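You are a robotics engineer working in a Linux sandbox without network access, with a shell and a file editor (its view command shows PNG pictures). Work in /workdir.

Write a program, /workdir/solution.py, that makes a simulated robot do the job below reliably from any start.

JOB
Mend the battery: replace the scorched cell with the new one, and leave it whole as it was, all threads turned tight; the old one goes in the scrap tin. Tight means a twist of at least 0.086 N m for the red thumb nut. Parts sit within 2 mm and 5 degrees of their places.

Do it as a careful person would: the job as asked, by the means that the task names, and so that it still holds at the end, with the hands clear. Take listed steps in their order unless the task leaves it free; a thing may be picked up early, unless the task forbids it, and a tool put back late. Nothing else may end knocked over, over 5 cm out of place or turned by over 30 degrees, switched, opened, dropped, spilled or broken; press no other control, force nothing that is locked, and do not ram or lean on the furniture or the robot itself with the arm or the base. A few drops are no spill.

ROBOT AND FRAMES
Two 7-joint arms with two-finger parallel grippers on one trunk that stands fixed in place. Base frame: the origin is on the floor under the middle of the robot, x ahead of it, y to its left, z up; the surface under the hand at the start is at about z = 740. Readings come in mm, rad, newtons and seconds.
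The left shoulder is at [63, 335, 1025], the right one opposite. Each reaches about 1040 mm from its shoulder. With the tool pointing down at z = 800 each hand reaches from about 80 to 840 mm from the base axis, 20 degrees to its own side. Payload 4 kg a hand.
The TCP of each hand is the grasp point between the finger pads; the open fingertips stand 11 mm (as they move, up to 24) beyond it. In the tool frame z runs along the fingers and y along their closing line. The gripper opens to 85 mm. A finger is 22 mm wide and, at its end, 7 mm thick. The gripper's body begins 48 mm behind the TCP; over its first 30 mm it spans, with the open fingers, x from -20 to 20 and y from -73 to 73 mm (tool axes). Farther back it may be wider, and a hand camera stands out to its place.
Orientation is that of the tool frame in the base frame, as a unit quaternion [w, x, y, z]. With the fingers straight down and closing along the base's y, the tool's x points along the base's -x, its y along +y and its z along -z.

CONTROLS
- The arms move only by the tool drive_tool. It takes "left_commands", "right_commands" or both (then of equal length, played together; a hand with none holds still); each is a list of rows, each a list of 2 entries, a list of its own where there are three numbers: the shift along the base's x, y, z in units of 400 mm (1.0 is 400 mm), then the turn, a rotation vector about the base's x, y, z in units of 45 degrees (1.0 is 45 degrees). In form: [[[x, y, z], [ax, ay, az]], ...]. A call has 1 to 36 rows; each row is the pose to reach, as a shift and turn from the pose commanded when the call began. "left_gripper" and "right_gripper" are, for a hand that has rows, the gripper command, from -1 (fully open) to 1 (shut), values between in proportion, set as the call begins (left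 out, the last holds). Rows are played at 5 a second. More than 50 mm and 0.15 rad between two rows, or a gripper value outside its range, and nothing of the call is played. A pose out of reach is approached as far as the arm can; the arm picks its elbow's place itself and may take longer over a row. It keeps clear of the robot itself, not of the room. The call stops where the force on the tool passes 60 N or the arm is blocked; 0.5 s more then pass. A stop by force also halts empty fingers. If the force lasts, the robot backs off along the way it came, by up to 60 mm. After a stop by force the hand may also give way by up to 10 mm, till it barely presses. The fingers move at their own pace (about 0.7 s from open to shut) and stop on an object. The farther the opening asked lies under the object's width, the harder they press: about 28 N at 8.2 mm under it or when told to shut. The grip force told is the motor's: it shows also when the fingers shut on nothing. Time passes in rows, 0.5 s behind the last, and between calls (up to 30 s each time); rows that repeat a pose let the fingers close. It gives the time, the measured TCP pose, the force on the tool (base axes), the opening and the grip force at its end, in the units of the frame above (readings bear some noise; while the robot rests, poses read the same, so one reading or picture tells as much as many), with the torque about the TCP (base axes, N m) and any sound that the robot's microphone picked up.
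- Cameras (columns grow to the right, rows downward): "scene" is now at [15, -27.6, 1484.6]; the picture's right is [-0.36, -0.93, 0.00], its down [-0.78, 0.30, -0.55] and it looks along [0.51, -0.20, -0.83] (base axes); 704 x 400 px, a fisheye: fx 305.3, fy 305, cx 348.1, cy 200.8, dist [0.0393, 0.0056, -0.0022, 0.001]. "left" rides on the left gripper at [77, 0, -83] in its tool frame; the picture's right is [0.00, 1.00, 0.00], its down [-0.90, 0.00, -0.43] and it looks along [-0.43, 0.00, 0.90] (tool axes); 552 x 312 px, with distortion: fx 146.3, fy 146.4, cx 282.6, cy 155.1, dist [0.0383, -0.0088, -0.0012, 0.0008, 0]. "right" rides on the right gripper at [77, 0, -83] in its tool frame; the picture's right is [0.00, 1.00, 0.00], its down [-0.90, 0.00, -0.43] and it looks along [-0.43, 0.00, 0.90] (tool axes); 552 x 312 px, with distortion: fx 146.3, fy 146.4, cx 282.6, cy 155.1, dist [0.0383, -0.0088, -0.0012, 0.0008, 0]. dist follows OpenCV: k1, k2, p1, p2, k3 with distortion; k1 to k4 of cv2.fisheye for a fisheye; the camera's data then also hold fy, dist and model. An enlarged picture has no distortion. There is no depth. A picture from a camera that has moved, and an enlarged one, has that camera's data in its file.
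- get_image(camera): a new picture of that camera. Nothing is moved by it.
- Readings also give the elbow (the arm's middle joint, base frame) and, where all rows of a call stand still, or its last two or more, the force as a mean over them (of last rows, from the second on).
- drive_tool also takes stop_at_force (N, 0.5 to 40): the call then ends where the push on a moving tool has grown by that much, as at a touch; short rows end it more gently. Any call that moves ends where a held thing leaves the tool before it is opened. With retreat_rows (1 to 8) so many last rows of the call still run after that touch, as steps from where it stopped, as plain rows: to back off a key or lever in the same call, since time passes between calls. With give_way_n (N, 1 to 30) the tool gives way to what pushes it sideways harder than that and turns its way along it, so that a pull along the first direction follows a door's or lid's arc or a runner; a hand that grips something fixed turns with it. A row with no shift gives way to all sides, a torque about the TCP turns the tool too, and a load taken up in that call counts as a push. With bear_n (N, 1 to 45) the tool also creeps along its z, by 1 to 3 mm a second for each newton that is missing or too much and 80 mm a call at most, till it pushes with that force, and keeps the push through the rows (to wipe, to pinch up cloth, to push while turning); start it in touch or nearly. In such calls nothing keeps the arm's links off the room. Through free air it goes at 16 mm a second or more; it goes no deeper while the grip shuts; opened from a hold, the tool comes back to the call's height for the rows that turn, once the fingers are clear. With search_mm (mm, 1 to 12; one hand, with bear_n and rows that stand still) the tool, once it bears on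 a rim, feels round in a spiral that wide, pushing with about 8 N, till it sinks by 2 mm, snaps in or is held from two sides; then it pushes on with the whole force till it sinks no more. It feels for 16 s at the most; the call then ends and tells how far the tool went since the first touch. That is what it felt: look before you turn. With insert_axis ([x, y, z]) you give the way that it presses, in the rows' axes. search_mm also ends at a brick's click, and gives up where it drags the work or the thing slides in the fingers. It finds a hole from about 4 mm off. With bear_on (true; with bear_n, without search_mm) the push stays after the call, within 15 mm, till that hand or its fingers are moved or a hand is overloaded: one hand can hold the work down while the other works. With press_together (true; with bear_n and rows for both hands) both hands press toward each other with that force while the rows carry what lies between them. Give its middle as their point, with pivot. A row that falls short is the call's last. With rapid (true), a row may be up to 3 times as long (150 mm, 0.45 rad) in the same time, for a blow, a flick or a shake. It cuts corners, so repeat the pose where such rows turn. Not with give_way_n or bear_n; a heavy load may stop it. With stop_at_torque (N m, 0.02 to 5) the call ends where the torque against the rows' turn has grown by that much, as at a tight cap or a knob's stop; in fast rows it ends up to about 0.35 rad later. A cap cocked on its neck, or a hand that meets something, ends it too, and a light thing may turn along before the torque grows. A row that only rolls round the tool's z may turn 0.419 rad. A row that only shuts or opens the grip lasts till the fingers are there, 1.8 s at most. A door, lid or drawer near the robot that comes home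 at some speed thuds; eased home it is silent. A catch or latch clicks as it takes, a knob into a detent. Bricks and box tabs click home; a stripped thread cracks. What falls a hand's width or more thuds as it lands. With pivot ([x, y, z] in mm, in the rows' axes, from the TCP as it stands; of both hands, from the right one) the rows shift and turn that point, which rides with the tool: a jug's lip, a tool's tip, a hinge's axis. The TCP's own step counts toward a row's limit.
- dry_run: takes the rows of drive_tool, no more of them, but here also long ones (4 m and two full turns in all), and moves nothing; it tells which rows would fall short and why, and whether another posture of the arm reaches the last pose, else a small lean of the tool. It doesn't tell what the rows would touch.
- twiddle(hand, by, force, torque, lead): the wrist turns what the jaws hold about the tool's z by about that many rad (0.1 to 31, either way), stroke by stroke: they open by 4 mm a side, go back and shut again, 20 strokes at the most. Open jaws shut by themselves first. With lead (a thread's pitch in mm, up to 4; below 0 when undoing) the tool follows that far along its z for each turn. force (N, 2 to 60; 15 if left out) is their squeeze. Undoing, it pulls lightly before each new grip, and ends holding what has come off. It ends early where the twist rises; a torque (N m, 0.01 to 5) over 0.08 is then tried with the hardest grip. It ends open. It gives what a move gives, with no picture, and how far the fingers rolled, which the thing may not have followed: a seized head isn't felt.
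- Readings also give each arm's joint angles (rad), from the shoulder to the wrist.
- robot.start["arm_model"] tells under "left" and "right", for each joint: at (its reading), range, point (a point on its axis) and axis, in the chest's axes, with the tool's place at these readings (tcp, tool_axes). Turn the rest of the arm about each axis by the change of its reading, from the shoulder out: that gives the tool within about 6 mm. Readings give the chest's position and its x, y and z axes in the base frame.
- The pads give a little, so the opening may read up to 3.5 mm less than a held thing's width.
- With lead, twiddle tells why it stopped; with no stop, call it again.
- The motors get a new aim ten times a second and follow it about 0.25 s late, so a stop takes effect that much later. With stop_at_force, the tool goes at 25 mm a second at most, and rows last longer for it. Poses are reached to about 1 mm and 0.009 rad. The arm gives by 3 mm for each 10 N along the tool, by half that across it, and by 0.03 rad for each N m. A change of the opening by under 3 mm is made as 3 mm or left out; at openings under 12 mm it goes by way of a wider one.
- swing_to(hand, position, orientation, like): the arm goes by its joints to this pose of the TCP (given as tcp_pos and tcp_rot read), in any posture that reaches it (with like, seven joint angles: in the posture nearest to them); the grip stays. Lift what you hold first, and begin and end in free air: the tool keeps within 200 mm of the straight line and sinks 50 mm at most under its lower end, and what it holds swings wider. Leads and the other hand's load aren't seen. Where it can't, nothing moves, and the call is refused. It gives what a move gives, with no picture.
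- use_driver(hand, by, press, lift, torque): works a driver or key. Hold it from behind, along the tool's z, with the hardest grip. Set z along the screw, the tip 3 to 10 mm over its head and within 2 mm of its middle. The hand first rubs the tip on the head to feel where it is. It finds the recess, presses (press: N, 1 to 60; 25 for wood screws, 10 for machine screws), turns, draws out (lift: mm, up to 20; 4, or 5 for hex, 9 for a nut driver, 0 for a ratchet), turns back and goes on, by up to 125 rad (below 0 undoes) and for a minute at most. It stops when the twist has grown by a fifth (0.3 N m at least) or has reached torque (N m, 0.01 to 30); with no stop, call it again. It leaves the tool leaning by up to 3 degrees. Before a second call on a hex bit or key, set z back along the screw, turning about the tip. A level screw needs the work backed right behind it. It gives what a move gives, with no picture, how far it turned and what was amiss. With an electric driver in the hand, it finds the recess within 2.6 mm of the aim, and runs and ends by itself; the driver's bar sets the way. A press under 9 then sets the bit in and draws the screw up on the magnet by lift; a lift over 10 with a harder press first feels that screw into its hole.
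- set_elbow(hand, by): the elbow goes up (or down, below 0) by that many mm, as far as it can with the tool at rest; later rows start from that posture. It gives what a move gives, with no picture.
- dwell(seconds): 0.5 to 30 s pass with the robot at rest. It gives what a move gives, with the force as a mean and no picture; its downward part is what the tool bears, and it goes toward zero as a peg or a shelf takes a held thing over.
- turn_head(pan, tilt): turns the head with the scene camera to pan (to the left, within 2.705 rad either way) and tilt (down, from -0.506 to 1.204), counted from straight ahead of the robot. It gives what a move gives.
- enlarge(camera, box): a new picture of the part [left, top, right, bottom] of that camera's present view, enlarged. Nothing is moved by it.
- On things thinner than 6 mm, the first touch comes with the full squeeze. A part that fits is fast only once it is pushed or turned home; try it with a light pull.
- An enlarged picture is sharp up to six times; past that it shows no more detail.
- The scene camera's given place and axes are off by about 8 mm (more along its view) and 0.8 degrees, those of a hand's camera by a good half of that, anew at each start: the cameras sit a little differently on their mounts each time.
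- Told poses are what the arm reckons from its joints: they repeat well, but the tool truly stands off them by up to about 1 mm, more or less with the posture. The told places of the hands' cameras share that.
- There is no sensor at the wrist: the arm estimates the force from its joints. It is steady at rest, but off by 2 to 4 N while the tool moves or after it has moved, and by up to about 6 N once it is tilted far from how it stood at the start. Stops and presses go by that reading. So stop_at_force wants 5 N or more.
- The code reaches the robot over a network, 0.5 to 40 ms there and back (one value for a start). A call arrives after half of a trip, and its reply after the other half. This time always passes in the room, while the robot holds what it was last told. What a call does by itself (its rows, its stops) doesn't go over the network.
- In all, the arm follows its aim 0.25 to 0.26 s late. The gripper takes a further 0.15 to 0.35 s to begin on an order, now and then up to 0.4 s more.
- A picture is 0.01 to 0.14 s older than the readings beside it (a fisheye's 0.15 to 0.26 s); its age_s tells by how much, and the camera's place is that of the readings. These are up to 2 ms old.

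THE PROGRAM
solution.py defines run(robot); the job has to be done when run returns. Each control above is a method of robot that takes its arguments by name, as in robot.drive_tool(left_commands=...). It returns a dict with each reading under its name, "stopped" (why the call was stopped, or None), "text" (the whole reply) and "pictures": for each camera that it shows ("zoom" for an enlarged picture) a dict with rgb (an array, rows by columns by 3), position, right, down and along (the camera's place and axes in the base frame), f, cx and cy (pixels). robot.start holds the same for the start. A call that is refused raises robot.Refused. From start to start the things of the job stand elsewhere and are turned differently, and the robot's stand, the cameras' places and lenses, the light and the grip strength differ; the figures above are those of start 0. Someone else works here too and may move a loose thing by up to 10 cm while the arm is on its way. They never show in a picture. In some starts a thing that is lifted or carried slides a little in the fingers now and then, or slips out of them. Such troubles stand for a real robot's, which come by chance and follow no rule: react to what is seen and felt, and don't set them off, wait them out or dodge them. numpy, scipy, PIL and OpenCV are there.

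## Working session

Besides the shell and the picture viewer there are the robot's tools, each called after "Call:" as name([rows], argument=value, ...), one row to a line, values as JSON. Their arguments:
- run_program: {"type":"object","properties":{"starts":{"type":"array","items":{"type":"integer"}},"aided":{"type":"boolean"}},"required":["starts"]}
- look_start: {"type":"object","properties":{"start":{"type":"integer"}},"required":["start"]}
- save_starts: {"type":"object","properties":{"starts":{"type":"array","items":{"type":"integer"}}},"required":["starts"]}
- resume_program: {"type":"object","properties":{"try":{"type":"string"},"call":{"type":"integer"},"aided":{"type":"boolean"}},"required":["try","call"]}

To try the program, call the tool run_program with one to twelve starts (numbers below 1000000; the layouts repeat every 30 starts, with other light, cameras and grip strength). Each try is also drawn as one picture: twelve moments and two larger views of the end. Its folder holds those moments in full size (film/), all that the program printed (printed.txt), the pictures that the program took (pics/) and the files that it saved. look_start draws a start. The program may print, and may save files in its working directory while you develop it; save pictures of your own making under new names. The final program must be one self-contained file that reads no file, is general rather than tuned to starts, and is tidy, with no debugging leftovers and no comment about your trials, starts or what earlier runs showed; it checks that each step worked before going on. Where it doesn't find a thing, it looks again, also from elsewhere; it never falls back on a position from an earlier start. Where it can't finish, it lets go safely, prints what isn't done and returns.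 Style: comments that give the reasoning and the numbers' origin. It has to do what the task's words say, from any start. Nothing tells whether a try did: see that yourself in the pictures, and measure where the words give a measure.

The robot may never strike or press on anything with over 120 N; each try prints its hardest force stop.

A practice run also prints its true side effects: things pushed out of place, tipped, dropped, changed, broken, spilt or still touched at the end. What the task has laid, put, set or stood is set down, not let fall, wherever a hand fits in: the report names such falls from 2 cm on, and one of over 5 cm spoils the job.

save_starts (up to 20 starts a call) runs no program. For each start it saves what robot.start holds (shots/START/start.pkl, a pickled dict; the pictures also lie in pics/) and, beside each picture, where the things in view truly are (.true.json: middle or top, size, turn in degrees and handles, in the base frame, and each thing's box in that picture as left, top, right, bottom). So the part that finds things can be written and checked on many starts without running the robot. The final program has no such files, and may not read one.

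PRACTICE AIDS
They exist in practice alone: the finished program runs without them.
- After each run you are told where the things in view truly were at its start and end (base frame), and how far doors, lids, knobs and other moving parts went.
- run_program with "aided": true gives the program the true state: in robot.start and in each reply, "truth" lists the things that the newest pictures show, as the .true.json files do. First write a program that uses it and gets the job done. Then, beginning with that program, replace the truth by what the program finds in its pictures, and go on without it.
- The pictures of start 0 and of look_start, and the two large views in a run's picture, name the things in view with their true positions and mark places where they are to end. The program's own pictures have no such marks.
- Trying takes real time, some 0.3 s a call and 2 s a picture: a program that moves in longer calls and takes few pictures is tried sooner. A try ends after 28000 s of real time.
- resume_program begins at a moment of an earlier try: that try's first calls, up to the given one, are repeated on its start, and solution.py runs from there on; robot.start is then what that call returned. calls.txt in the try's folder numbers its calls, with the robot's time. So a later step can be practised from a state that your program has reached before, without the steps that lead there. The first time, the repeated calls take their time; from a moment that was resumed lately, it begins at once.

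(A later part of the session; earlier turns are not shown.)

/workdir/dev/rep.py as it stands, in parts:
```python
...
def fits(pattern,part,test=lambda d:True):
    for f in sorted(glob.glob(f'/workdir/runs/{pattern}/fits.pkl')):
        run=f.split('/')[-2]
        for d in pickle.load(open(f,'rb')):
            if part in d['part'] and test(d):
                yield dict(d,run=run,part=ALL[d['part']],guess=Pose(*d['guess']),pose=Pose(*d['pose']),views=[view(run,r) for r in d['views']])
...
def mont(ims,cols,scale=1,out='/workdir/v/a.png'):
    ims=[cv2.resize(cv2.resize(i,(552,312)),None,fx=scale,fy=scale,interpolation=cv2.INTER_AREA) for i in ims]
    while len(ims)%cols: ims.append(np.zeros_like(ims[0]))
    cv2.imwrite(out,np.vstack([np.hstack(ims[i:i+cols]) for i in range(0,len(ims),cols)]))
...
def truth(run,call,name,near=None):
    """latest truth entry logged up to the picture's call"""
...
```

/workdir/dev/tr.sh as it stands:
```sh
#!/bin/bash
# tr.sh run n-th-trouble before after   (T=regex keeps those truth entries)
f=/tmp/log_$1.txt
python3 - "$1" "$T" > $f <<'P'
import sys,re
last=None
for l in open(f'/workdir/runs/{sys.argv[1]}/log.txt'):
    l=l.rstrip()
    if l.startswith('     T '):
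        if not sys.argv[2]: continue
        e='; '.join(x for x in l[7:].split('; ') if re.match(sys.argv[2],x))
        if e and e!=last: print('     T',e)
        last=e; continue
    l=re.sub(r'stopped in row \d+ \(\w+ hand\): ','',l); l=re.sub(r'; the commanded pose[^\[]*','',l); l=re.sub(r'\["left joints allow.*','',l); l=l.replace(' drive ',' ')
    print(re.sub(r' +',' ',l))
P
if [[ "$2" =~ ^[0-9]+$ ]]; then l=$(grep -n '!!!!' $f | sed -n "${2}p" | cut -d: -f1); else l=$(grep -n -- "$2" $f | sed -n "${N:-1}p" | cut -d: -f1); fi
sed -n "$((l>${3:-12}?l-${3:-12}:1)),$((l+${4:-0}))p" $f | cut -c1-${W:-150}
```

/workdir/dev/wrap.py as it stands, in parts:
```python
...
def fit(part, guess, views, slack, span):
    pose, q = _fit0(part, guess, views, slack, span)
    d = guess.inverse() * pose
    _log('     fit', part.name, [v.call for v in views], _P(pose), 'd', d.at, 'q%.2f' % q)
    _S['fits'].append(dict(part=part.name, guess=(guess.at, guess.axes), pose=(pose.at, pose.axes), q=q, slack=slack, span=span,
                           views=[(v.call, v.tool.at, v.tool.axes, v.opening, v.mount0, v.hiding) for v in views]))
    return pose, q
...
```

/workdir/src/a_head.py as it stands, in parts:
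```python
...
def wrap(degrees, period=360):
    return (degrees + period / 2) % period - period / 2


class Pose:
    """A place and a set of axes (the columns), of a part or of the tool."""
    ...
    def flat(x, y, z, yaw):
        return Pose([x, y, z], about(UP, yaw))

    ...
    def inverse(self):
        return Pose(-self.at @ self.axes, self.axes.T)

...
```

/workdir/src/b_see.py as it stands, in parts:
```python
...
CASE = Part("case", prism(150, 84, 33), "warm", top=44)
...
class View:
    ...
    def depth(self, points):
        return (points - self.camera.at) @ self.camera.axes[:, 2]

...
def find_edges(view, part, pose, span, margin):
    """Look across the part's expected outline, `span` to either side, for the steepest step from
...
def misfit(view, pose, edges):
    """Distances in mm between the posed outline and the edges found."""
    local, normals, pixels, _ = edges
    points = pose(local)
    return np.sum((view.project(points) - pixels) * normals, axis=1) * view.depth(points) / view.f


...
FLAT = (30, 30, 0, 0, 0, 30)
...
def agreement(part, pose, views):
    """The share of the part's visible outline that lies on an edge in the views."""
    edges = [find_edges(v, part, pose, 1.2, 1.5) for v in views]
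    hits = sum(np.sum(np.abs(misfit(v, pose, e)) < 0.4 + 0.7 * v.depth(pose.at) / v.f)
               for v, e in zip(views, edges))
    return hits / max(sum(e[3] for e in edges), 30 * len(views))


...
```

Call:
resume_program(try="022_start10", call=256, aided=true)

```text
start 10: the program ran to its end; ended at 672 s after 90 calls; force stops 0; side effects: none; picture: runs/025_start10/film.png
truly, at the start (base frame, mm): battery case middle [439.0, -497.0, 772.0], turned -66.0 degrees; battery case lid middle [439.0, -497.0, 797.0], turned -66.0 degrees; cell middle [539.0, -329.0, 759.0], turned 67.0 degrees; red thumb nut middle [413.0, -441.0, 793.0], turned -66.0 degrees; red thumb nut middle [464.0, -554.0, 793.0], turned -66.0 degrees; scrap tin top [598.0, -447.0, 754.0], turned -10.0 degrees; mailer right front ear middle [338.0, -60.0, 741.0], turned to -0.0 degrees (shut 90.0, open 0.0); mailer right outer wall middle [425.0, -70.0, 741.0], turned to -0.0 degrees (shut 90.0, open 0.0); mailer right wall top middle [425.0, -105.0, 741.0], turned to 0.0 degrees (shut 90.0, open 0.0); mailer front wall middle [337.0, 50.0, 741.0], turned to 0.0 degrees (shut 90.0, open 0.0); mailer right inner wall middle [425.0, -139.0, 741.0], turned to 0.0 degrees (shut 90.0, open 0.0); label middle [525.0, -190.0, 816.0], turned -90.0 degrees; mailer middle [425.0, 50.0, 741.0], turned -90.0 degrees; mailer right back ear middle [512.0, -60.0, 741.0], turned to 0.0 degrees (shut 90.0, open 0.0); green kit board middle [498.0, -467.0, 748.0], turned -92.0 degrees; microcontroller middle [425.0, -212.0, 748.0], turned -4.0 degrees
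truly, at the end (base frame, mm): battery case middle [441.0, -502.0, 772.0], turned -66.0 degrees; white clamp bar middle [506.0, -425.0, 754.0], turned -81.0 degrees; battery case lid middle [574.0, -565.0, 764.0], turned -96.0 degrees; cell middle [426.0, -469.0, 765.0], turned -66.0 degrees; cell middle [539.0, -327.0, 759.0], turned 67.0 degrees; cell middle [455.0, -534.0, 765.0], turned -66.0 degrees; red thumb nut middle [381.0, -569.0, 756.0], turned 16.0 degrees; red thumb nut middle [396.0, -390.0, 756.0], turned 105.0 degrees; scorched cell middle [441.0, -502.0, 765.0], turned -66.0 degrees; scrap tin top [598.0, -447.0, 754.0], turned -10.0 degrees; green kit board middle [498.0, -468.0, 748.0], turned -92.0 degrees; scrap tin middle [598.0, -447.0, 761.0], turned -10.0 degrees; microcontroller middle [425.0, -212.0, 748.0], turned -4.0 degrees; mailer front wall middle [337.0, 50.0, 741.0], turned to 0.0 degrees (shut 90.0, open 0.0); label middle [525.0, -190.0, 816.0], turned -90.0 degrees; mailer middle [425.0, 50.0, 741.0], turned -90.0 degrees
truly, parts that move: mailer right front ear turns from 90 (shut) to 0 (open) degrees: -0 at the start, -0 to -0 on the way, -0 at the end; mailer right outer wall turns from 90 (shut) to 0 (open) degrees: -0 at the start, -0 to -0 on the way, -0 at the end; mailer right wall top turns from 90 (shut) to 0 (open) degrees: 0 at the start, 0 to 0 on the way, 0 at the end; mailer front wall turns from 90 (shut) to 0 (open) degrees: 0 at the start, 0 to 0 on the way, 0 at the end; mailer right inner wall turns from 90 (shut) to 0 (open) degrees: 0 at the start, 0 to 0 on the way, 0 at the end; mailer right back ear turns from 90 (shut) to 0 (open) degrees: 0 at the start, 0 to 0 on the way, 0 at the end; mailer left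 front ear turns from 90 (shut) to 0 (open) degrees: -0 at the start, -0 to -0 on the way, -0 at the end; mailer left outer wall turns from 90 (shut) to 0 (open) degrees: -0 at the start, -0 to -0 on the way, -0 at the end
The battery is mended.
```

```bash
cd /workdir && W=150 T='case' dev/tr.sh 025_start10 'HOLD' 0 200 | grep -E 'HOLD| l |STOP|T case|!!' | grep -v 'swing 37'; python3 - <<'E'
exec(open('dev/rep.py').read())
fs=sorted(glob.glob('runs/025_start10/pics/*zoom*.png'))[-12:][1::2]
mont([cv2.imread(f) for f in fs][:6],3,0.9)
E
```

```text
HOLD 12 55 0 418.0 -451.9 799.9 y125.6 t55.0 78.40958818406736 reach 618.4631237816695
 265 458s l swing 389.5 -411.8 874.7 y125.7 t54.8 w85.3 F [ 1. -0.7 2.6] j7 -69 ey -27
 266 460s l 417.5 -452.4 811.4 y125.6 t55.3 w78.5 F [0.3 0. 2.7] j7 -69 ey -59
 267 462s l 417.6 -452.2 800.4 y125.5 t55.5 w78.5 F [ 1.6 -1.5 4.4] j7 -68 ey -64 g9.0 STOP force
 268 464s l 418.1 -451.9 800.5 y125.6 t55.1 w78.5 F [-0.6 0. 3.7] j7 -68 ey -62 g9.0 STOP force
 269 465s l 418.3 -452.5 800.2 y125.6 t55.1 w79.2 F [-0.4 1.9 11.2] j7 -68 ey -62
 275 473s l 418.3 -451.4 815.9 y125.6 t54.6 w78.5 F [ 0.2 -1.2 3.1] j7 -66 ey -54
 276 474s l 388.9 -411.9 904.6 y125.6 t54.6 w78.5 F [0.6 0.8 2.9] j7 -63 ey -8
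HOLD -12 55 0 419.7 -451.0 799.9 y101.6 t55.0 78.40958818406736 reach 620.28338205949
 281 501s l swing 410.3 -403.1 874.0 y101.7 t54.9 w78.5 F [1.3 0.3 2.7] j7 -30 ey 74
 282 502s l 419.8 -450.4 810.9 y101.5 t54.8 w78.5 F [1.3 0.4 3. ] j7 -28 ey 37
 283 506s l 419.5 -452.1 800.2 y101.5 t55.9 w78.5 F [0.4 0.4 4.1] j7 -28 ey 26 g9.0 STOP force
 284 508s l 420.4 -452.3 800.2 y101.4 t55.8 w78.5 F [ 0.7 -0.1 3.4] j7 -27 ey 28 g9.0 STOP force
     T case 441 -502 772 y-66 t0
 285 508s l 420.7 -453.5 800.0 y101.4 t55.9 w79.2 F [-0.1 4.4 10.5] j7 -27 ey 28
 291 516s l 420.5 -452.1 815.1 y101.4 t55.3 w78.5 F [0.6 0.6 3.7] j7 -27 ey 38
 292 518s l 410.1 -403.6 905.4 y101.9 t54.7 w78.5 F [0.6 1. 2.6] j7 -27 ey 94
HOLD -30 55 4 430.6 -437.5 801.0 y83.6 t55.0 58.60000000000001 reach 655.4958954720242
 297 546s l swing 436.1 -388.5 874.9 y83.9 t55.0 w78.5 F [1.3 1.6 3.4] j7 -74 ey 63
 298 547s l 430.8 -437.5 813.8 y83.3 t55.2 w58.3 F [ 1. -0.1 2.3] j7 -77 ey 24
 299 550s l 431.2 -437.8 803.7 y83.2 t55.3 w58.3 F [1.1 0.4 3.9] j7 -76 ey 22 g9.0 STOP force
 300 551s l 430.2 -437.7 803.8 y83.6 t54.8 w58.3 F [1.4 2.2 4.1] j7 -76 ey 21 g9.0 STOP force
 301 553s l 430.4 -437.7 803.7 y83.5 t55.3 w58.3 F [0.5 2.1 4. ] j7 -75 ey 22 g9.0 STOP force
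 302 554s l 431.3 -438.2 803.4 y83.7 t55.3 w59.0 F [ 1.8 3.4 10.1] j7 -75 ey 22
 308 562s l 429.8 -437.6 819.1 y83.8 t55.0 w58.3 F [1. 0.1 1.6] j7 -77 ey 23
 309 563s l 436.7 -388.9 905.3 y84.0 t54.9 w58.3 F [0.4 1.9 1.7] j7 -79 ey 64
HOLD 30 55 4 400.7 -450.8 801.0 y143.6 t55.0 58.60000000000001 reach 651.0060875089396
!!!! REFUSED 314 swing_to it found no way there; nothing moved
HOLD -45 55 4 444.0 -430.8 802.9 y68.6 t55.0 40.1477272147525 reach 711.9308697605616
 317 600s l swing 462.1 -384.8 877.4 y68.5 t55.2 w58.3 F [0.8 0.6 2.7] j7 -80 ey 12
 318 601s l 443.5 -431.3 815.0 y68.6 t54.8 w40.3 F [0.9 1. 2.7] j7 -85 ey -6
 319 604s l 444.7 -431.0 805.5 y68.7 t55.5 w40.3 F [0.9 2.1 4.5] j7 -83 ey -6 g9.0 STOP force
 320 606s l 444.7 -430.9 805.5 y68.5 t55.3 w40.3 F [0.2 0.1 3.6] j7 -84 ey -6 g9.0 STOP force
 321 607s l 444.9 -431.1 805.5 y68.4 t55.0 w40.7 F [ 1.6 1.9 10.7] j7 -84 ey -6
 327 615s l 444.7 -430.1 821.2 y68.6 t54.5 w40.3 F [-0.5 2.3 3.3] j7 -85 ey -6
 328 616s l 462.3 -384.9 907.8 y68.7 t55.2 w40.3 F [1.2 1.5 2.6] j7 -83 ey 16
HOLD -30 65 4 431.1 -434.7 799.6 y83.6 t65.0 58.60000000000001 reach 639.7999019549759
 333 645s l swing 437.3 -380.4 865.1 y83.8 t65.2 w40.3 F [2.4 0.8 3.3] j7 -49 ey 77
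 334 646s l 430.6 -435.4 810.9 y83.5 t64.8 w58.3 F [1. 1.2 3.2] j7 -52 ey 36
 335 649s l 431.8 -435.1 801.7 y83.6 t65.3 w58.3 F [1. 1.1 4. ] j7 -51 ey 36 g9.0 STOP force
 336 651s l 431.7 -434.8 801.8 y83.6 t65.2 w58.3 F [2.3 0.5 4.4] j7 -51 ey 36 g9.0 STOP force
 337 652s l 431.8 -435.3 801.6 y83.7 t65.4 w58.7 F [ 1.8 1.7 10.3] j7 -51 ey 36
 343 660s l 430.0 -434.6 816.3 y83.7 t64.9 w58.3 F [0.7 0.7 3.7] j7 -54 ey 37
 344 662s l 438.2 -380.4 896.1 y83.9 t65.1 w58.3 F [ 1.2 -0.9 3.2] j7 -54 ey 83
```

View /workdir/v/a.png

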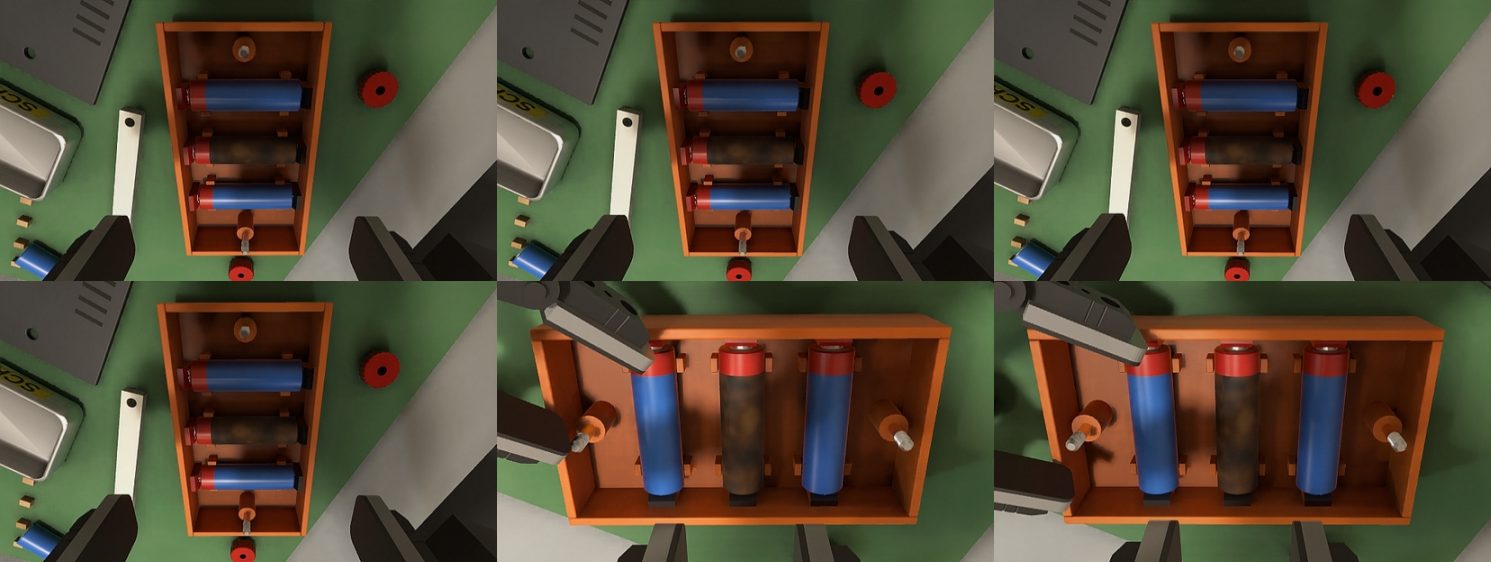

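```bash
cd /workdir && W=150 T='case|bar' dev/tr.sh 022_start32 '==== 7' 0 150 | grep -vE 'g9.0 *$' | head -90
```

```text
==== 7 put on the clamp bar attempt 0 call 355 t 627.8
 > find clamp bar
 356 629s r 437.3 -402.0 856.1 y167.6 t0.3 w0.0 F [ 0.1 -0.5 -1.2] j7 10 ey -329
 357 632s r 336.1 -379.5 855.2 y92.3 t0.2 w40.1 F [ 0.3 -0.1 -1.3] j7 -55 ey -289
 fit clamp bar [358] 336.8 -379.3 750.0 y-87.9 t0.0 d [-0.3 0.3 0. ] q1.00
 < find 336.8 -379.3 750.0 y-87.9 t0.0
 > pick clamp bar 336.8 -379.3 750.0 y-87.9 t0.0
 359 633s r 337.8 -379.2 856.3 y92.3 t0.2 w26.9 F [ 0.4 -0.3 -0.6] j7 -55 ey -289
     T case 424 -399 772 y-102 t0; bar 337 -380 754 y-88 t1
 362 640s r 337.3 -379.1 775.8 y91.8 t0.3 w13.9 F [-0.1 -0.5 -0.7] j7 -39 ey -313
     T case 424 -399 772 y-102 t0; bar 337 -380 778 y-88 t1
 363 642s r 337.0 -379.2 800.0 y91.8 t0.3 w13.9 F [-0.5 1.1 -2.4] j7 -44 ey -298
     T case 424 -399 772 y-102 t0; bar 337 -379 834 y-88 t1
 364 644s r 336.8 -378.8 855.8 y91.9 t0.1 w13.9 F [-1.1 0.5 -1. ] j7 -55 ey -288
 > find case
     T case 424 -399 772 y-102 t0; bar 425 -400 834 y-88 t1
 365 645s r 424.8 -400.3 855.3 y91.9 t0.3 w13.9 F [-0.3 0.3 -0.7] j7 -51 ey -280
 fit case [366] 424.5 -399.4 750.0 y-102.5 t0.0 d [0.1 0.2 0. ] q1.00
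 < find 424.5 -399.4 750.0 y-102.5 t0.0
     T case 424 -399 772 y-102 t0; bar 424 -399 835 y-102 t1
 367 646s r 424.0 -398.9 856.4 y77.8 t0.1 w13.9 F [ 0.1 0. -0.7] j7 -64 ey -268
 > check_grasp
 fit clamp bar [368] 423.7 -399.8 833.6 y-101.8 t0.2 d [ 0.8 -0.1 3. ] q0.51
 < check_grasp True
 grasp [ 0.9 0.1 22.8] [-0.1 -0.2 -0.3]
 > lower 424.5 -399.4 775.0 y-102.5 t0.0
     T case 424 -399 772 y-102 t0; bar 425 -399 835 y-103 t1
 369 647s r 425.0 -398.3 856.6 y76.9 t0.2 w13.9 F [-0.2 0.1 -0.4] j7 -65 ey -267
     T case 424 -399 772 y-102 t0; bar 424 -399 804 y-103 t1
     T case 424 -399 772 y-102 t0; bar 425 -399 801 y-102 t1
     T case 424 -399 772 y-102 t0; bar 424 -399 797 y-103 t1
     T case 424 -399 772 y-102 t0; bar 424 -399 779 y-103 t1
 373 655s r 424.5 -398.0 800.8 y77.1 t0.4 w13.9 F [-0.4 0.4 0.1] j7 -58 ey -274 g9.0 STOP force
     T case 424 -399 772 y-102 t0; bar 424 -399 779 y-103 t0
 374 656s r 424.6 -398.0 800.8 y77.1 t0.4 w13.9 F [-0.7 0.3 -0.3] j7 -58 ey -274 g9.0 STOP force
 < lower 3.0303554455878157
 off [-0.3 0.4 3. ]
 > find case
     T case 424 -399 772 y-103 t0; bar 425 -399 834 y-103 t1
 375 657s r 424.8 -398.4 856.0 y77.1 t0.5 w13.9 F [-0.6 1. -1.7] j7 -65 ey -266
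     T case 424 -399 772 y-103 t0; bar 425 -400 834 y-103 t1
 376 658s r 424.6 -400.0 855.7 y77.0 t0.3 w13.9 F [-0.9 1.2 -0.6] j7 -64 ey -270
 fit case [377] 424.4 -399.4 750.0 y-102.5 t0.0 d [ 0. -0.1 0. ] q0.99
 < find 424.4 -399.4 750.0 y-102.5 t0.0
     T case 424 -399 772 y-103 t0; bar 424 -399 834 y-102 t1
 378 659s r 424.6 -398.9 856.2 y77.9 t0.3 w13.9 F [-1.2 0.5 -1.6] j7 -63 ey -269
 > check_grasp
 fit clamp bar [379] 424.5 -399.6 833.5 y-101.7 t0.4 d [-0.1 -0. 0. ] q0.64
 < check_grasp True
 grasp [ 0.7 0.1 22.7] [-0.1 -0.2 -0.3]
 > lower 424.4 -399.4 775.0 y-102.5 t0.0
     T case 424 -399 772 y-103 t0; bar 424 -399 834 y-103 t0
 380 660s r 424.5 -398.6 856.1 y76.9 t0.6 w13.9 F [-1.2 0.3 -1.2] j7 -65 ey -266
     T case 424 -399 772 y-103 t0; bar 424 -398 804 y-103 t1
     T case 424 -399 772 y-103 t0; bar 425 -399 801 y-103 t0
     T case 424 -399 772 y-103 t0; bar 424 -399 798 y-103 t1
     T case 424 -399 772 y-103 t0; bar 425 -399 779 y-103 t1
 384 667s r 424.9 -398.2 800.9 y77.4 t0.4 w13.9 F [-0.7 1.2 -1.1] j7 -58 ey -275 g9.0 STOP force
 385 669s r 425.0 -398.2 800.9 y77.4 t0.4 w13.9 F [-1. 1.1 -0.6] j7 -58 ey -275 g9.0 STOP force
 < lower 3.179618421001237
 off [0.3 0.3 3.2]
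 > find case
     T case 424 -399 772 y-103 t0; bar 424 -399 834 y-103 t1
 386 670s r 423.9 -398.9 855.6 y77.4 t0.4 w13.9 F [-0.8 0.4 -2.8] j7 -64 ey -268
     T case 424 -399 772 y-103 t0; bar 425 -400 834 y-103 t0
 387 671s r 425.2 -399.3 856.1 y77.4 t0.3 w13.9 F [-0.8 1.4 -1.8] j7 -64 ey -269
 fit case [388] 424.4 -399.4 750.0 y-102.5 t0.0 d [ 0. -0.1 0. ] q0.98
 < find 424.4 -399.4 750.0 y-102.5 t0.0
     T case 424 -399 772 y-103 t0; bar 424 -400 835 y-103 t1
 389 672s r 424.5 -399.8 856.3 y77.4 t0.4 w13.9 F [-0.9 1.3 -1.9] j7 -63 ey -272
 > check_grasp
 fit clamp bar [390] 424.0 -400.8 834.0 y-102.2 t0.6 d [ 0.5 -0.2 0.4] q0.49
 fit clamp bar [390] 424.3 -400.7 833.4 y-102.6 t1.1 d [ 0.4 0. -0.1] q0.54
 < check_grasp False
 grasp [ 0.7 0.1 22.7] [-0.1 -0.2 -0.3]
 > lower 424.1 -400.4 775.0 y-102.5 t0.0
     T case 424 -399 772 y-103 t0; bar 424 -400 834 y-103 t1
 391 673s r 424.4 -399.2 856.2 y77.0 t0.5 w13.9 F [-0.6 1.8 -1.3] j7 -65 ey -268
     T case 424 -399 772 y-103 t0; bar 424 -400 804 y-103 t1
     T case 424 -399 772 y-103 t0; bar 425 -400 801 y-103 t0
     T case 424 -399 772 y-103 t0; bar 424 -400 798 y-103 t0
     T case 424 -399 772 y-103 t0; bar 425 -399 779 y-103 t0
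 395 680s r 424.9 -398.6 800.8 y77.3 t0.3 w13.9 F [-0.8 1. -0.3] j7 -58 ey -276 g9.0 STOP force
 396 682s r 424.8 -398.8 800.8 y77.3 t0.3 w13.9 F [-0.7 1.2 -0.5] j7 -58 ey -276 g9.0 STOP force
 < lower 3.0796184210012143
 off [0.4 0.7 3.1]
 > find case
     T case 424 -399 772 y-103 t0; bar 424 -400 835 y-103 t0
 397 683s r 424.7 -399.2 856.4 y77.4 t0.3 w13.9 F [-0.4 -0.2 -1.5] j7 -65 ey -269
     T case 424 -399 772 y-103 t0; bar 424 -400 833 y-103 t0
```

```bash
cd /workdir && W=150 T='nut' dev/tr.sh 022_start1 1 14 22
```

```text
 449 876s r 397.3 -282.2 856.4 y-131.2 t0.1 w32.6 F [ 1. -0.8 -0.4] j7 31 ey -347
==== 10 screw on the right nut attempt 0 call 449 t 875.8
 > start_nut right nut
 > find right nut
 450 881s r 326.5 -485.3 855.2 y71.6 t0.1 w40.3 F [-1.2 -0.5 0.8] j7 -61 ey -355
 fit right nut [451] 326.6 -484.6 750.0 y-108.3 t0.0 d [-0. 0.7 0. ] q0.58
 < find 326.6 -484.6 750.0 y-108.3 t0.0
 > pick right nut 326.6 -484.6 750.0 y-108.3 t0.0
 452 882s r 326.4 -483.6 856.3 y71.7 t0.3 w34.4 F [-1.3 -0.1 0.2] j7 -61 ey -354
     T nut 398 -282 793 y-175 t0; nut 318 -428 756 y75 t0
 453 885s r 325.6 -484.8 785.8 y71.7 t0.4 w34.4 F [ 0.1 -0.1 2.6] j7 -52 ey -391 g9.0
 454 887s r 327.7 -484.7 776.1 y71.7 t0.1 w34.4 F [0.9 0.1 0.2] j7 -50 ey -402 g9.0
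 455 889s r 327.7 -484.6 776.1 y71.7 t0.1 w0.0 F [0.9 0. 0.4] j7 -50 ey -402
 456 890s r 327.7 -484.6 776.1 y71.7 t0.1 w30.0 F [1. 0.1 0.3] j7 -50 ey -402
!!!! TROUBLE 456 pick the fingers did not close on the right nut
 > free_hands
 457 891s r 327.7 -484.6 776.1 y71.7 t0.1 w30.0 F [1. 0. 0.4] j7 -50 ey -402
 458 892s r 327.5 -484.5 855.7 y71.7 t0.1 w30.0 F [-1.2 0. 0.6] j7 -60 ey -354
 > unbrace
==== 10 screw on the right nut attempt 1 call 458 t 892.4
 > start_nut right nut
 > find right nut
 459 894s r 327.5 -484.5 855.8 y71.7 t0.1 w40.0 F [-1.1 0. 0.5] j7 -60 ey -354
 fit right nut [460] 326.6 -484.6 750.0 y-108.3 t0.0 d [0. 0. 0.] q0.00
 > survey
 461 896s r 424.5 -322.8 1020.9 y90.4 t0.6 w85.1 F [ 1. -2.4 0.2] j7 -86 ey -310
 463 898s r 424.3 -463.6 1019.3 y89.8 t0.1 w85.1 F [0.1 0.2 1.4] j7 -62 ey -332
 fit board [462, 464] 424.2 -422.4 750.0 y-11.8 t0.0 d [-0.4 -2. 0. ] q0.69
 465 902s r 320.9 -427.7 856.2 y0.1 t0.2 w39.6 F [1.9 0. 0.6] j7 -136 ey -308
 fit right nut [466] 319.0 -428.3 750.0 y180.0 t0.0 d [1. 0.3 0. ] q0.62
 < find 319.0 -428.3 750.0 y180.0 t0.0
 > pick right nut 319.0 -428.3 750.0 y-180.0 t0.0
 467 903s r 318.4 -427.9 856.0 y0.1 t0.1 w34.8 F [-0.9 -0.4 0.5] j7 -136 ey -308
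 468 906s r 318.8 -428.7 785.7 y-0.3 t0.4 w34.8 F [-0.9 1.3 0. ] j7 -119 ey -341 g9.0
 469 908s r 319.7 -428.0 775.9 y0.0 t0.2 w34.8 F [-0.4 -1.5 -0.2] j7 -117 ey -351 g9.0
     T nut 398 -282 793 y-175 t0; nut 319 -428 758 y75 t2
 470 910s r 319.6 -428.0 775.8 y0.0 t0.2 w21.1 F [-0.5 -1.5 -0.1] j7 -117 ey -351
```

```bash
cd /workdir && cat > dev/t10.py <<'E'
exec(open('dev/rep.py').read())
for name,tn in (('clamp bar','bar'),('lid','lid')):
    for d in fits('022*',name,lambda d:d['slack'][2]==10 and d['slack'][4]==0):
        v=d['views'][0]; t=truth(d['run'],v.call,tn)
        if d['run'] in ('022_start0','022_start12') and v.call>430: continue
        zt=t[2]-(4 if tn=='bar' else 14)
        print(d['run'],v.call,tn,'q_old %.2f q_new %.2f'%(agreement(d['part'],d['guess'],[v]),d['q']),'moved',(d['guess'].inverse()*d['pose']).at,'true',d['guess'].inverse()(np.r_[t[:2],zt]))
E
python3 dev/t10.py
```

```text
022_start0 340 bar q_old 0.05 q_new 0.45 moved [ 0.61 -2.35 -5.98] true [ 0.21 -0.   -0.3 ]
022_start1 335 bar q_old 0.88 q_new 0.98 moved [ 0.84 -0.18  1.6 ] true [ 0.04 -0.65 -0.1 ]
022_start10 368 bar q_old 0.75 q_new 0.75 moved [-0.39 -0.1   0.08] true [-0.76  0.11 -0.1 ]
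022_start12 378 bar q_old 0.07 q_new 0.34 moved [ 0.16 -4.46  0.73] true [ 0.02 -0.03 -0.2 ]
022_start12 389 bar q_old 0.05 q_new 0.36 moved [ 0.69 -4.45  0.61] true [0.12 0.01 0.6 ]
022_start12 400 bar q_old 0.07 q_new 0.37 moved [ 0.45 -4.6   1.23] true [-0.14 -0.19  0.7 ]
022_start32 368 bar q_old 0.65 q_new 0.51 moved [ 0.75 -0.1   3.03] true [-0.06  0.05  0.4 ]
022_start32 379 bar q_old 0.53 q_new 0.64 moved [-0.14 -0.02  0.05] true [-0.64 -0.62 -3.43]
022_start32 390 bar q_old 0.62 q_new 0.49 moved [ 0.45 -0.22  0.41] true [-0.28 -0.39 -2.57]
022_start32 401 bar q_old 0.19 q_new 0.13 moved [ 0.12 -0.05  1.1 ] true [-0.23  0.55 -3.47]
022_start32 411 bar q_old 0.53 q_new 0.55 moved [ 0.12 -0.    0.09] true [-0.38  0.28 -3.28]
022_start32 421 bar q_old 0.79 q_new 0.85 moved [-0.05 -0.11 -0.13] true [-0.93 -0.63 -3.17]
022_start32 448 bar q_old 0.60 q_new 0.62 moved [0.82 0.04 2.84] true [-0.22  0.18 -0.  ]
022_start9 357 bar q_old 0.95 q_new 0.95 moved [-0.46 -0.01  1.41] true [ 0.43 -0.49  0.31]
022_start0 360 lid q_old 0.26 q_new 0.33 moved [ 0.61 -1.74  0.6 ] true [-0.59  0.13 -0.3 ]
022_start0 371 lid q_old 0.97 q_new 0.97 moved [-0.04  0.24 -0.42] true [-0.25  0.69  0.2 ]
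022_start0 382 lid q_old 0.92 q_new 0.92 moved [-0.08  0.05  0.32] true [-0.68  0.67  0.92]
022_start0 393 lid q_old 0.92 q_new 0.92 moved [-0.06 -0.31 -0.45] true [0.04 0.07 0.3 ]
022_start0 404 lid q_old 0.92 q_new 0.92 moved [-0.04  0.23  0.46] true [0.07 1.22 0.76]
022_start0 415 lid q_old 0.92 q_new 0.92 moved [-0.23 -0.33 -0.18] true [-0.18  0.68  0.69]
022_start1 355 lid q_old 0.24 q_new 0.94 moved [ 0.87  0.65 -0.85] true [ 0.48 -0.28 -0.4 ]
022_start10 388 lid q_old 0.61 q_new 0.83 moved [-0.22 -0.52 -0.79] true [-0.82 -0.55  0.41]
022_start12 430 lid q_old 0.17 q_new 0.32 moved [ 1.71 -2.71 -0.86] true [-1.01  0.39 -2.9 ]
022_start14 235 lid q_old 0.38 q_new 0.54 moved [-0.25 -0.1  -2.02] true [-0.18 -0.12  0.1 ]
022_start14 246 lid q_old 0.90 q_new 0.89 moved [-0.01  0.21  0.31] true [ 0.   -0.72  2.72]
022_start14 258 lid q_old 0.86 q_new 0.89 moved [-0.37 -0.08 -0.02] true [-0.49 -0.68  2.32]
022_start32 468 lid q_old 0.83 q_new 0.99 moved [-0.28  0.36 -0.87] true [-0.13 -0.49 -0.3 ]
022_start9 377 lid q_old 0.76 q_new 0.89 moved [-0.47 -0.37 -0.19] true [-0.54 -0.18 -0.  ]
```

```bash
cd /workdir && cat > dev/t11.py <<'E'
exec(open('dev/rep.py').read())
def ends(part,pose,views):
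    hits=0
    for v in views:
        e=find_edges(v,part,pose,1.2,1.5)
        ok=np.abs(misfit(v,pose,e))<0.4+0.7*v.depth(pose.at)/v.f
        hits+=np.sum(ok&(np.abs(e[0][:,0])>part.size[0]/2-0.5))
    return hits
for name in ('lid','clamp bar','new cell','scrap tin','case'):
    R=[]
    for d in fits('02[2]*',name,lambda d:d['span']>=8 and d['slack'][0]==30 and d['q']>0.3):
        if d['run'] in ('022_start0','022_start12') or d['views'][0].call<16: continue
        R.append((ends(d['part'],d['pose'],d['views'][:1]),round(d['q'],2),d['run'][9:],d['views'][0].call))
    R.sort(); print(name,len(R),R[:9],'median',R[len(R)//2][0])
# label
c0=colours
def c1(rgb):
    c=c0(rgb); c['case']=c['warm']|c['white']; return c
colours=c1
F=[d for d in fits('0[12][92]_start[!2]*','case') if d['run'] not in('022_start0','022_start12')]
for col in ('warm','case'):
    rng=np.random.default_rng(0); R=[]; CASE.colour=col
    for d in F:
        t=truth(d['run'],d['views'][0].call,'case'); T=Pose.flat(t[0],t[1],750,t[3])
        for g in (d['guess'],T*Pose.flat(*rng.uniform(-7,7,2),0,rng.uniform(-3,3))):
            p,q=fit(CASE,g,d['views'],FLAT,12); e=T.inverse()*p
            R.append([e.at[0],e.at[1],wrap(e.yaw),q])
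            if max(np.abs(R[-1]))>1.6: print(col,d['run'],d['views'][0].call,np.array(R[-1]))
    print(col,len(R),np.percentile(R,[0,5,50,95,100],axis=0))
E
python3 dev/t11.py
```

```text
lid 36 [(np.int64(17), np.float64(0.78), '9', 473), (np.int64(19), np.float64(0.79), '1', 373), (np.int64(22), np.float64(0.8), '32', 568), (np.int64(24), np.float64(0.82), '32', 222), (np.int64(25), np.float64(0.78), '14', 23), (np.int64(26), np.float64(0.82), '32', 22), (np.int64(27), np.float64(0.89), '9', 395), (np.int64(29), np.float64(0.9), '32', 490), (np.int64(30), np.float64(0.84), '32', 122)] median 38
clamp bar 5 [(np.int64(12), np.float64(1.0), '1', 325), (np.int64(12), np.float64(1.0), '10', 358), (np.int64(12), np.float64(1.0), '32', 358), (np.int64(12), np.float64(1.0), '32', 438), (np.int64(12), np.float64(1.0), '9', 347)] median 12
new cell 18 [(np.int64(12), np.float64(0.82), '9', 296), (np.int64(14), np.float64(0.79), '10', 294), (np.int64(14), np.float64(0.81), '10', 294), (np.int64(15), np.float64(0.81), '3', 296), (np.int64(15), np.float64(0.81), '32', 307), (np.int64(15), np.float64(0.82), '1', 294), (np.int64(15), np.float64(0.82), '1', 294), (np.int64(15), np.float64(0.82), '3', 296), (np.int64(15), np.float64(0.9), '9', 296)] median 16
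scrap tin 32 [(np.int64(3), np.float64(0.61), '13', 258), (np.int64(3), np.float64(0.61), '13', 288), (np.int64(7), np.float64(0.55), '9', 278), (np.int64(7), np.float64(0.68), '13', 277), (np.int64(8), np.float64(0.3), '32', 301), (np.int64(9), np.float64(0.34), '32', 258), (np.int64(12), np.float64(0.44), '10', 278), (np.int64(13), np.float64(0.46), '3', 258), (np.int64(13), np.float64(0.55), '23', 296)] median 18
case 42 [(np.int64(25), np.float64(0.98), '32', 388), (np.int64(26), np.float64(0.99), '32', 377), (np.int64(27), np.float64(0.55), '14', 284), (np.int64(27), np.float64(0.66), '1', 261), (np.int64(27), np.float64(0.9), '32', 446), (np.int64(27), np.float64(0.92), '1', 333), (np.int64(27), np.float64(0.99), '10', 366), (np.int64(27), np.float64(1.0), '32', 366), (np.int64(27), np.float64(1.0), '32', 399)] median 40
warm 022_start10 306 [ 0.68  6.04 -0.36  0.72]
warm 022_start10 306 [ 0.68  6.04 -0.36  0.72]
warm 102 [[-1.38 -1.01 -0.82  0.55]
 [-0.94 -0.93 -0.8   0.72]
 [ 0.22  0.18  0.04  0.98]
 [ 1.14  1.12  0.7   1.  ]
 [ 1.25  6.04  0.79  1.  ]]
case 102 [[-1.38 -1.01 -0.82  0.65]
 [-0.94 -0.92 -0.8   0.8 ]
 [ 0.22  0.18  0.03  0.97]
 [ 1.14  0.92  0.7   1.  ]
 [ 1.2   1.2   0.79  1.  ]]
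```

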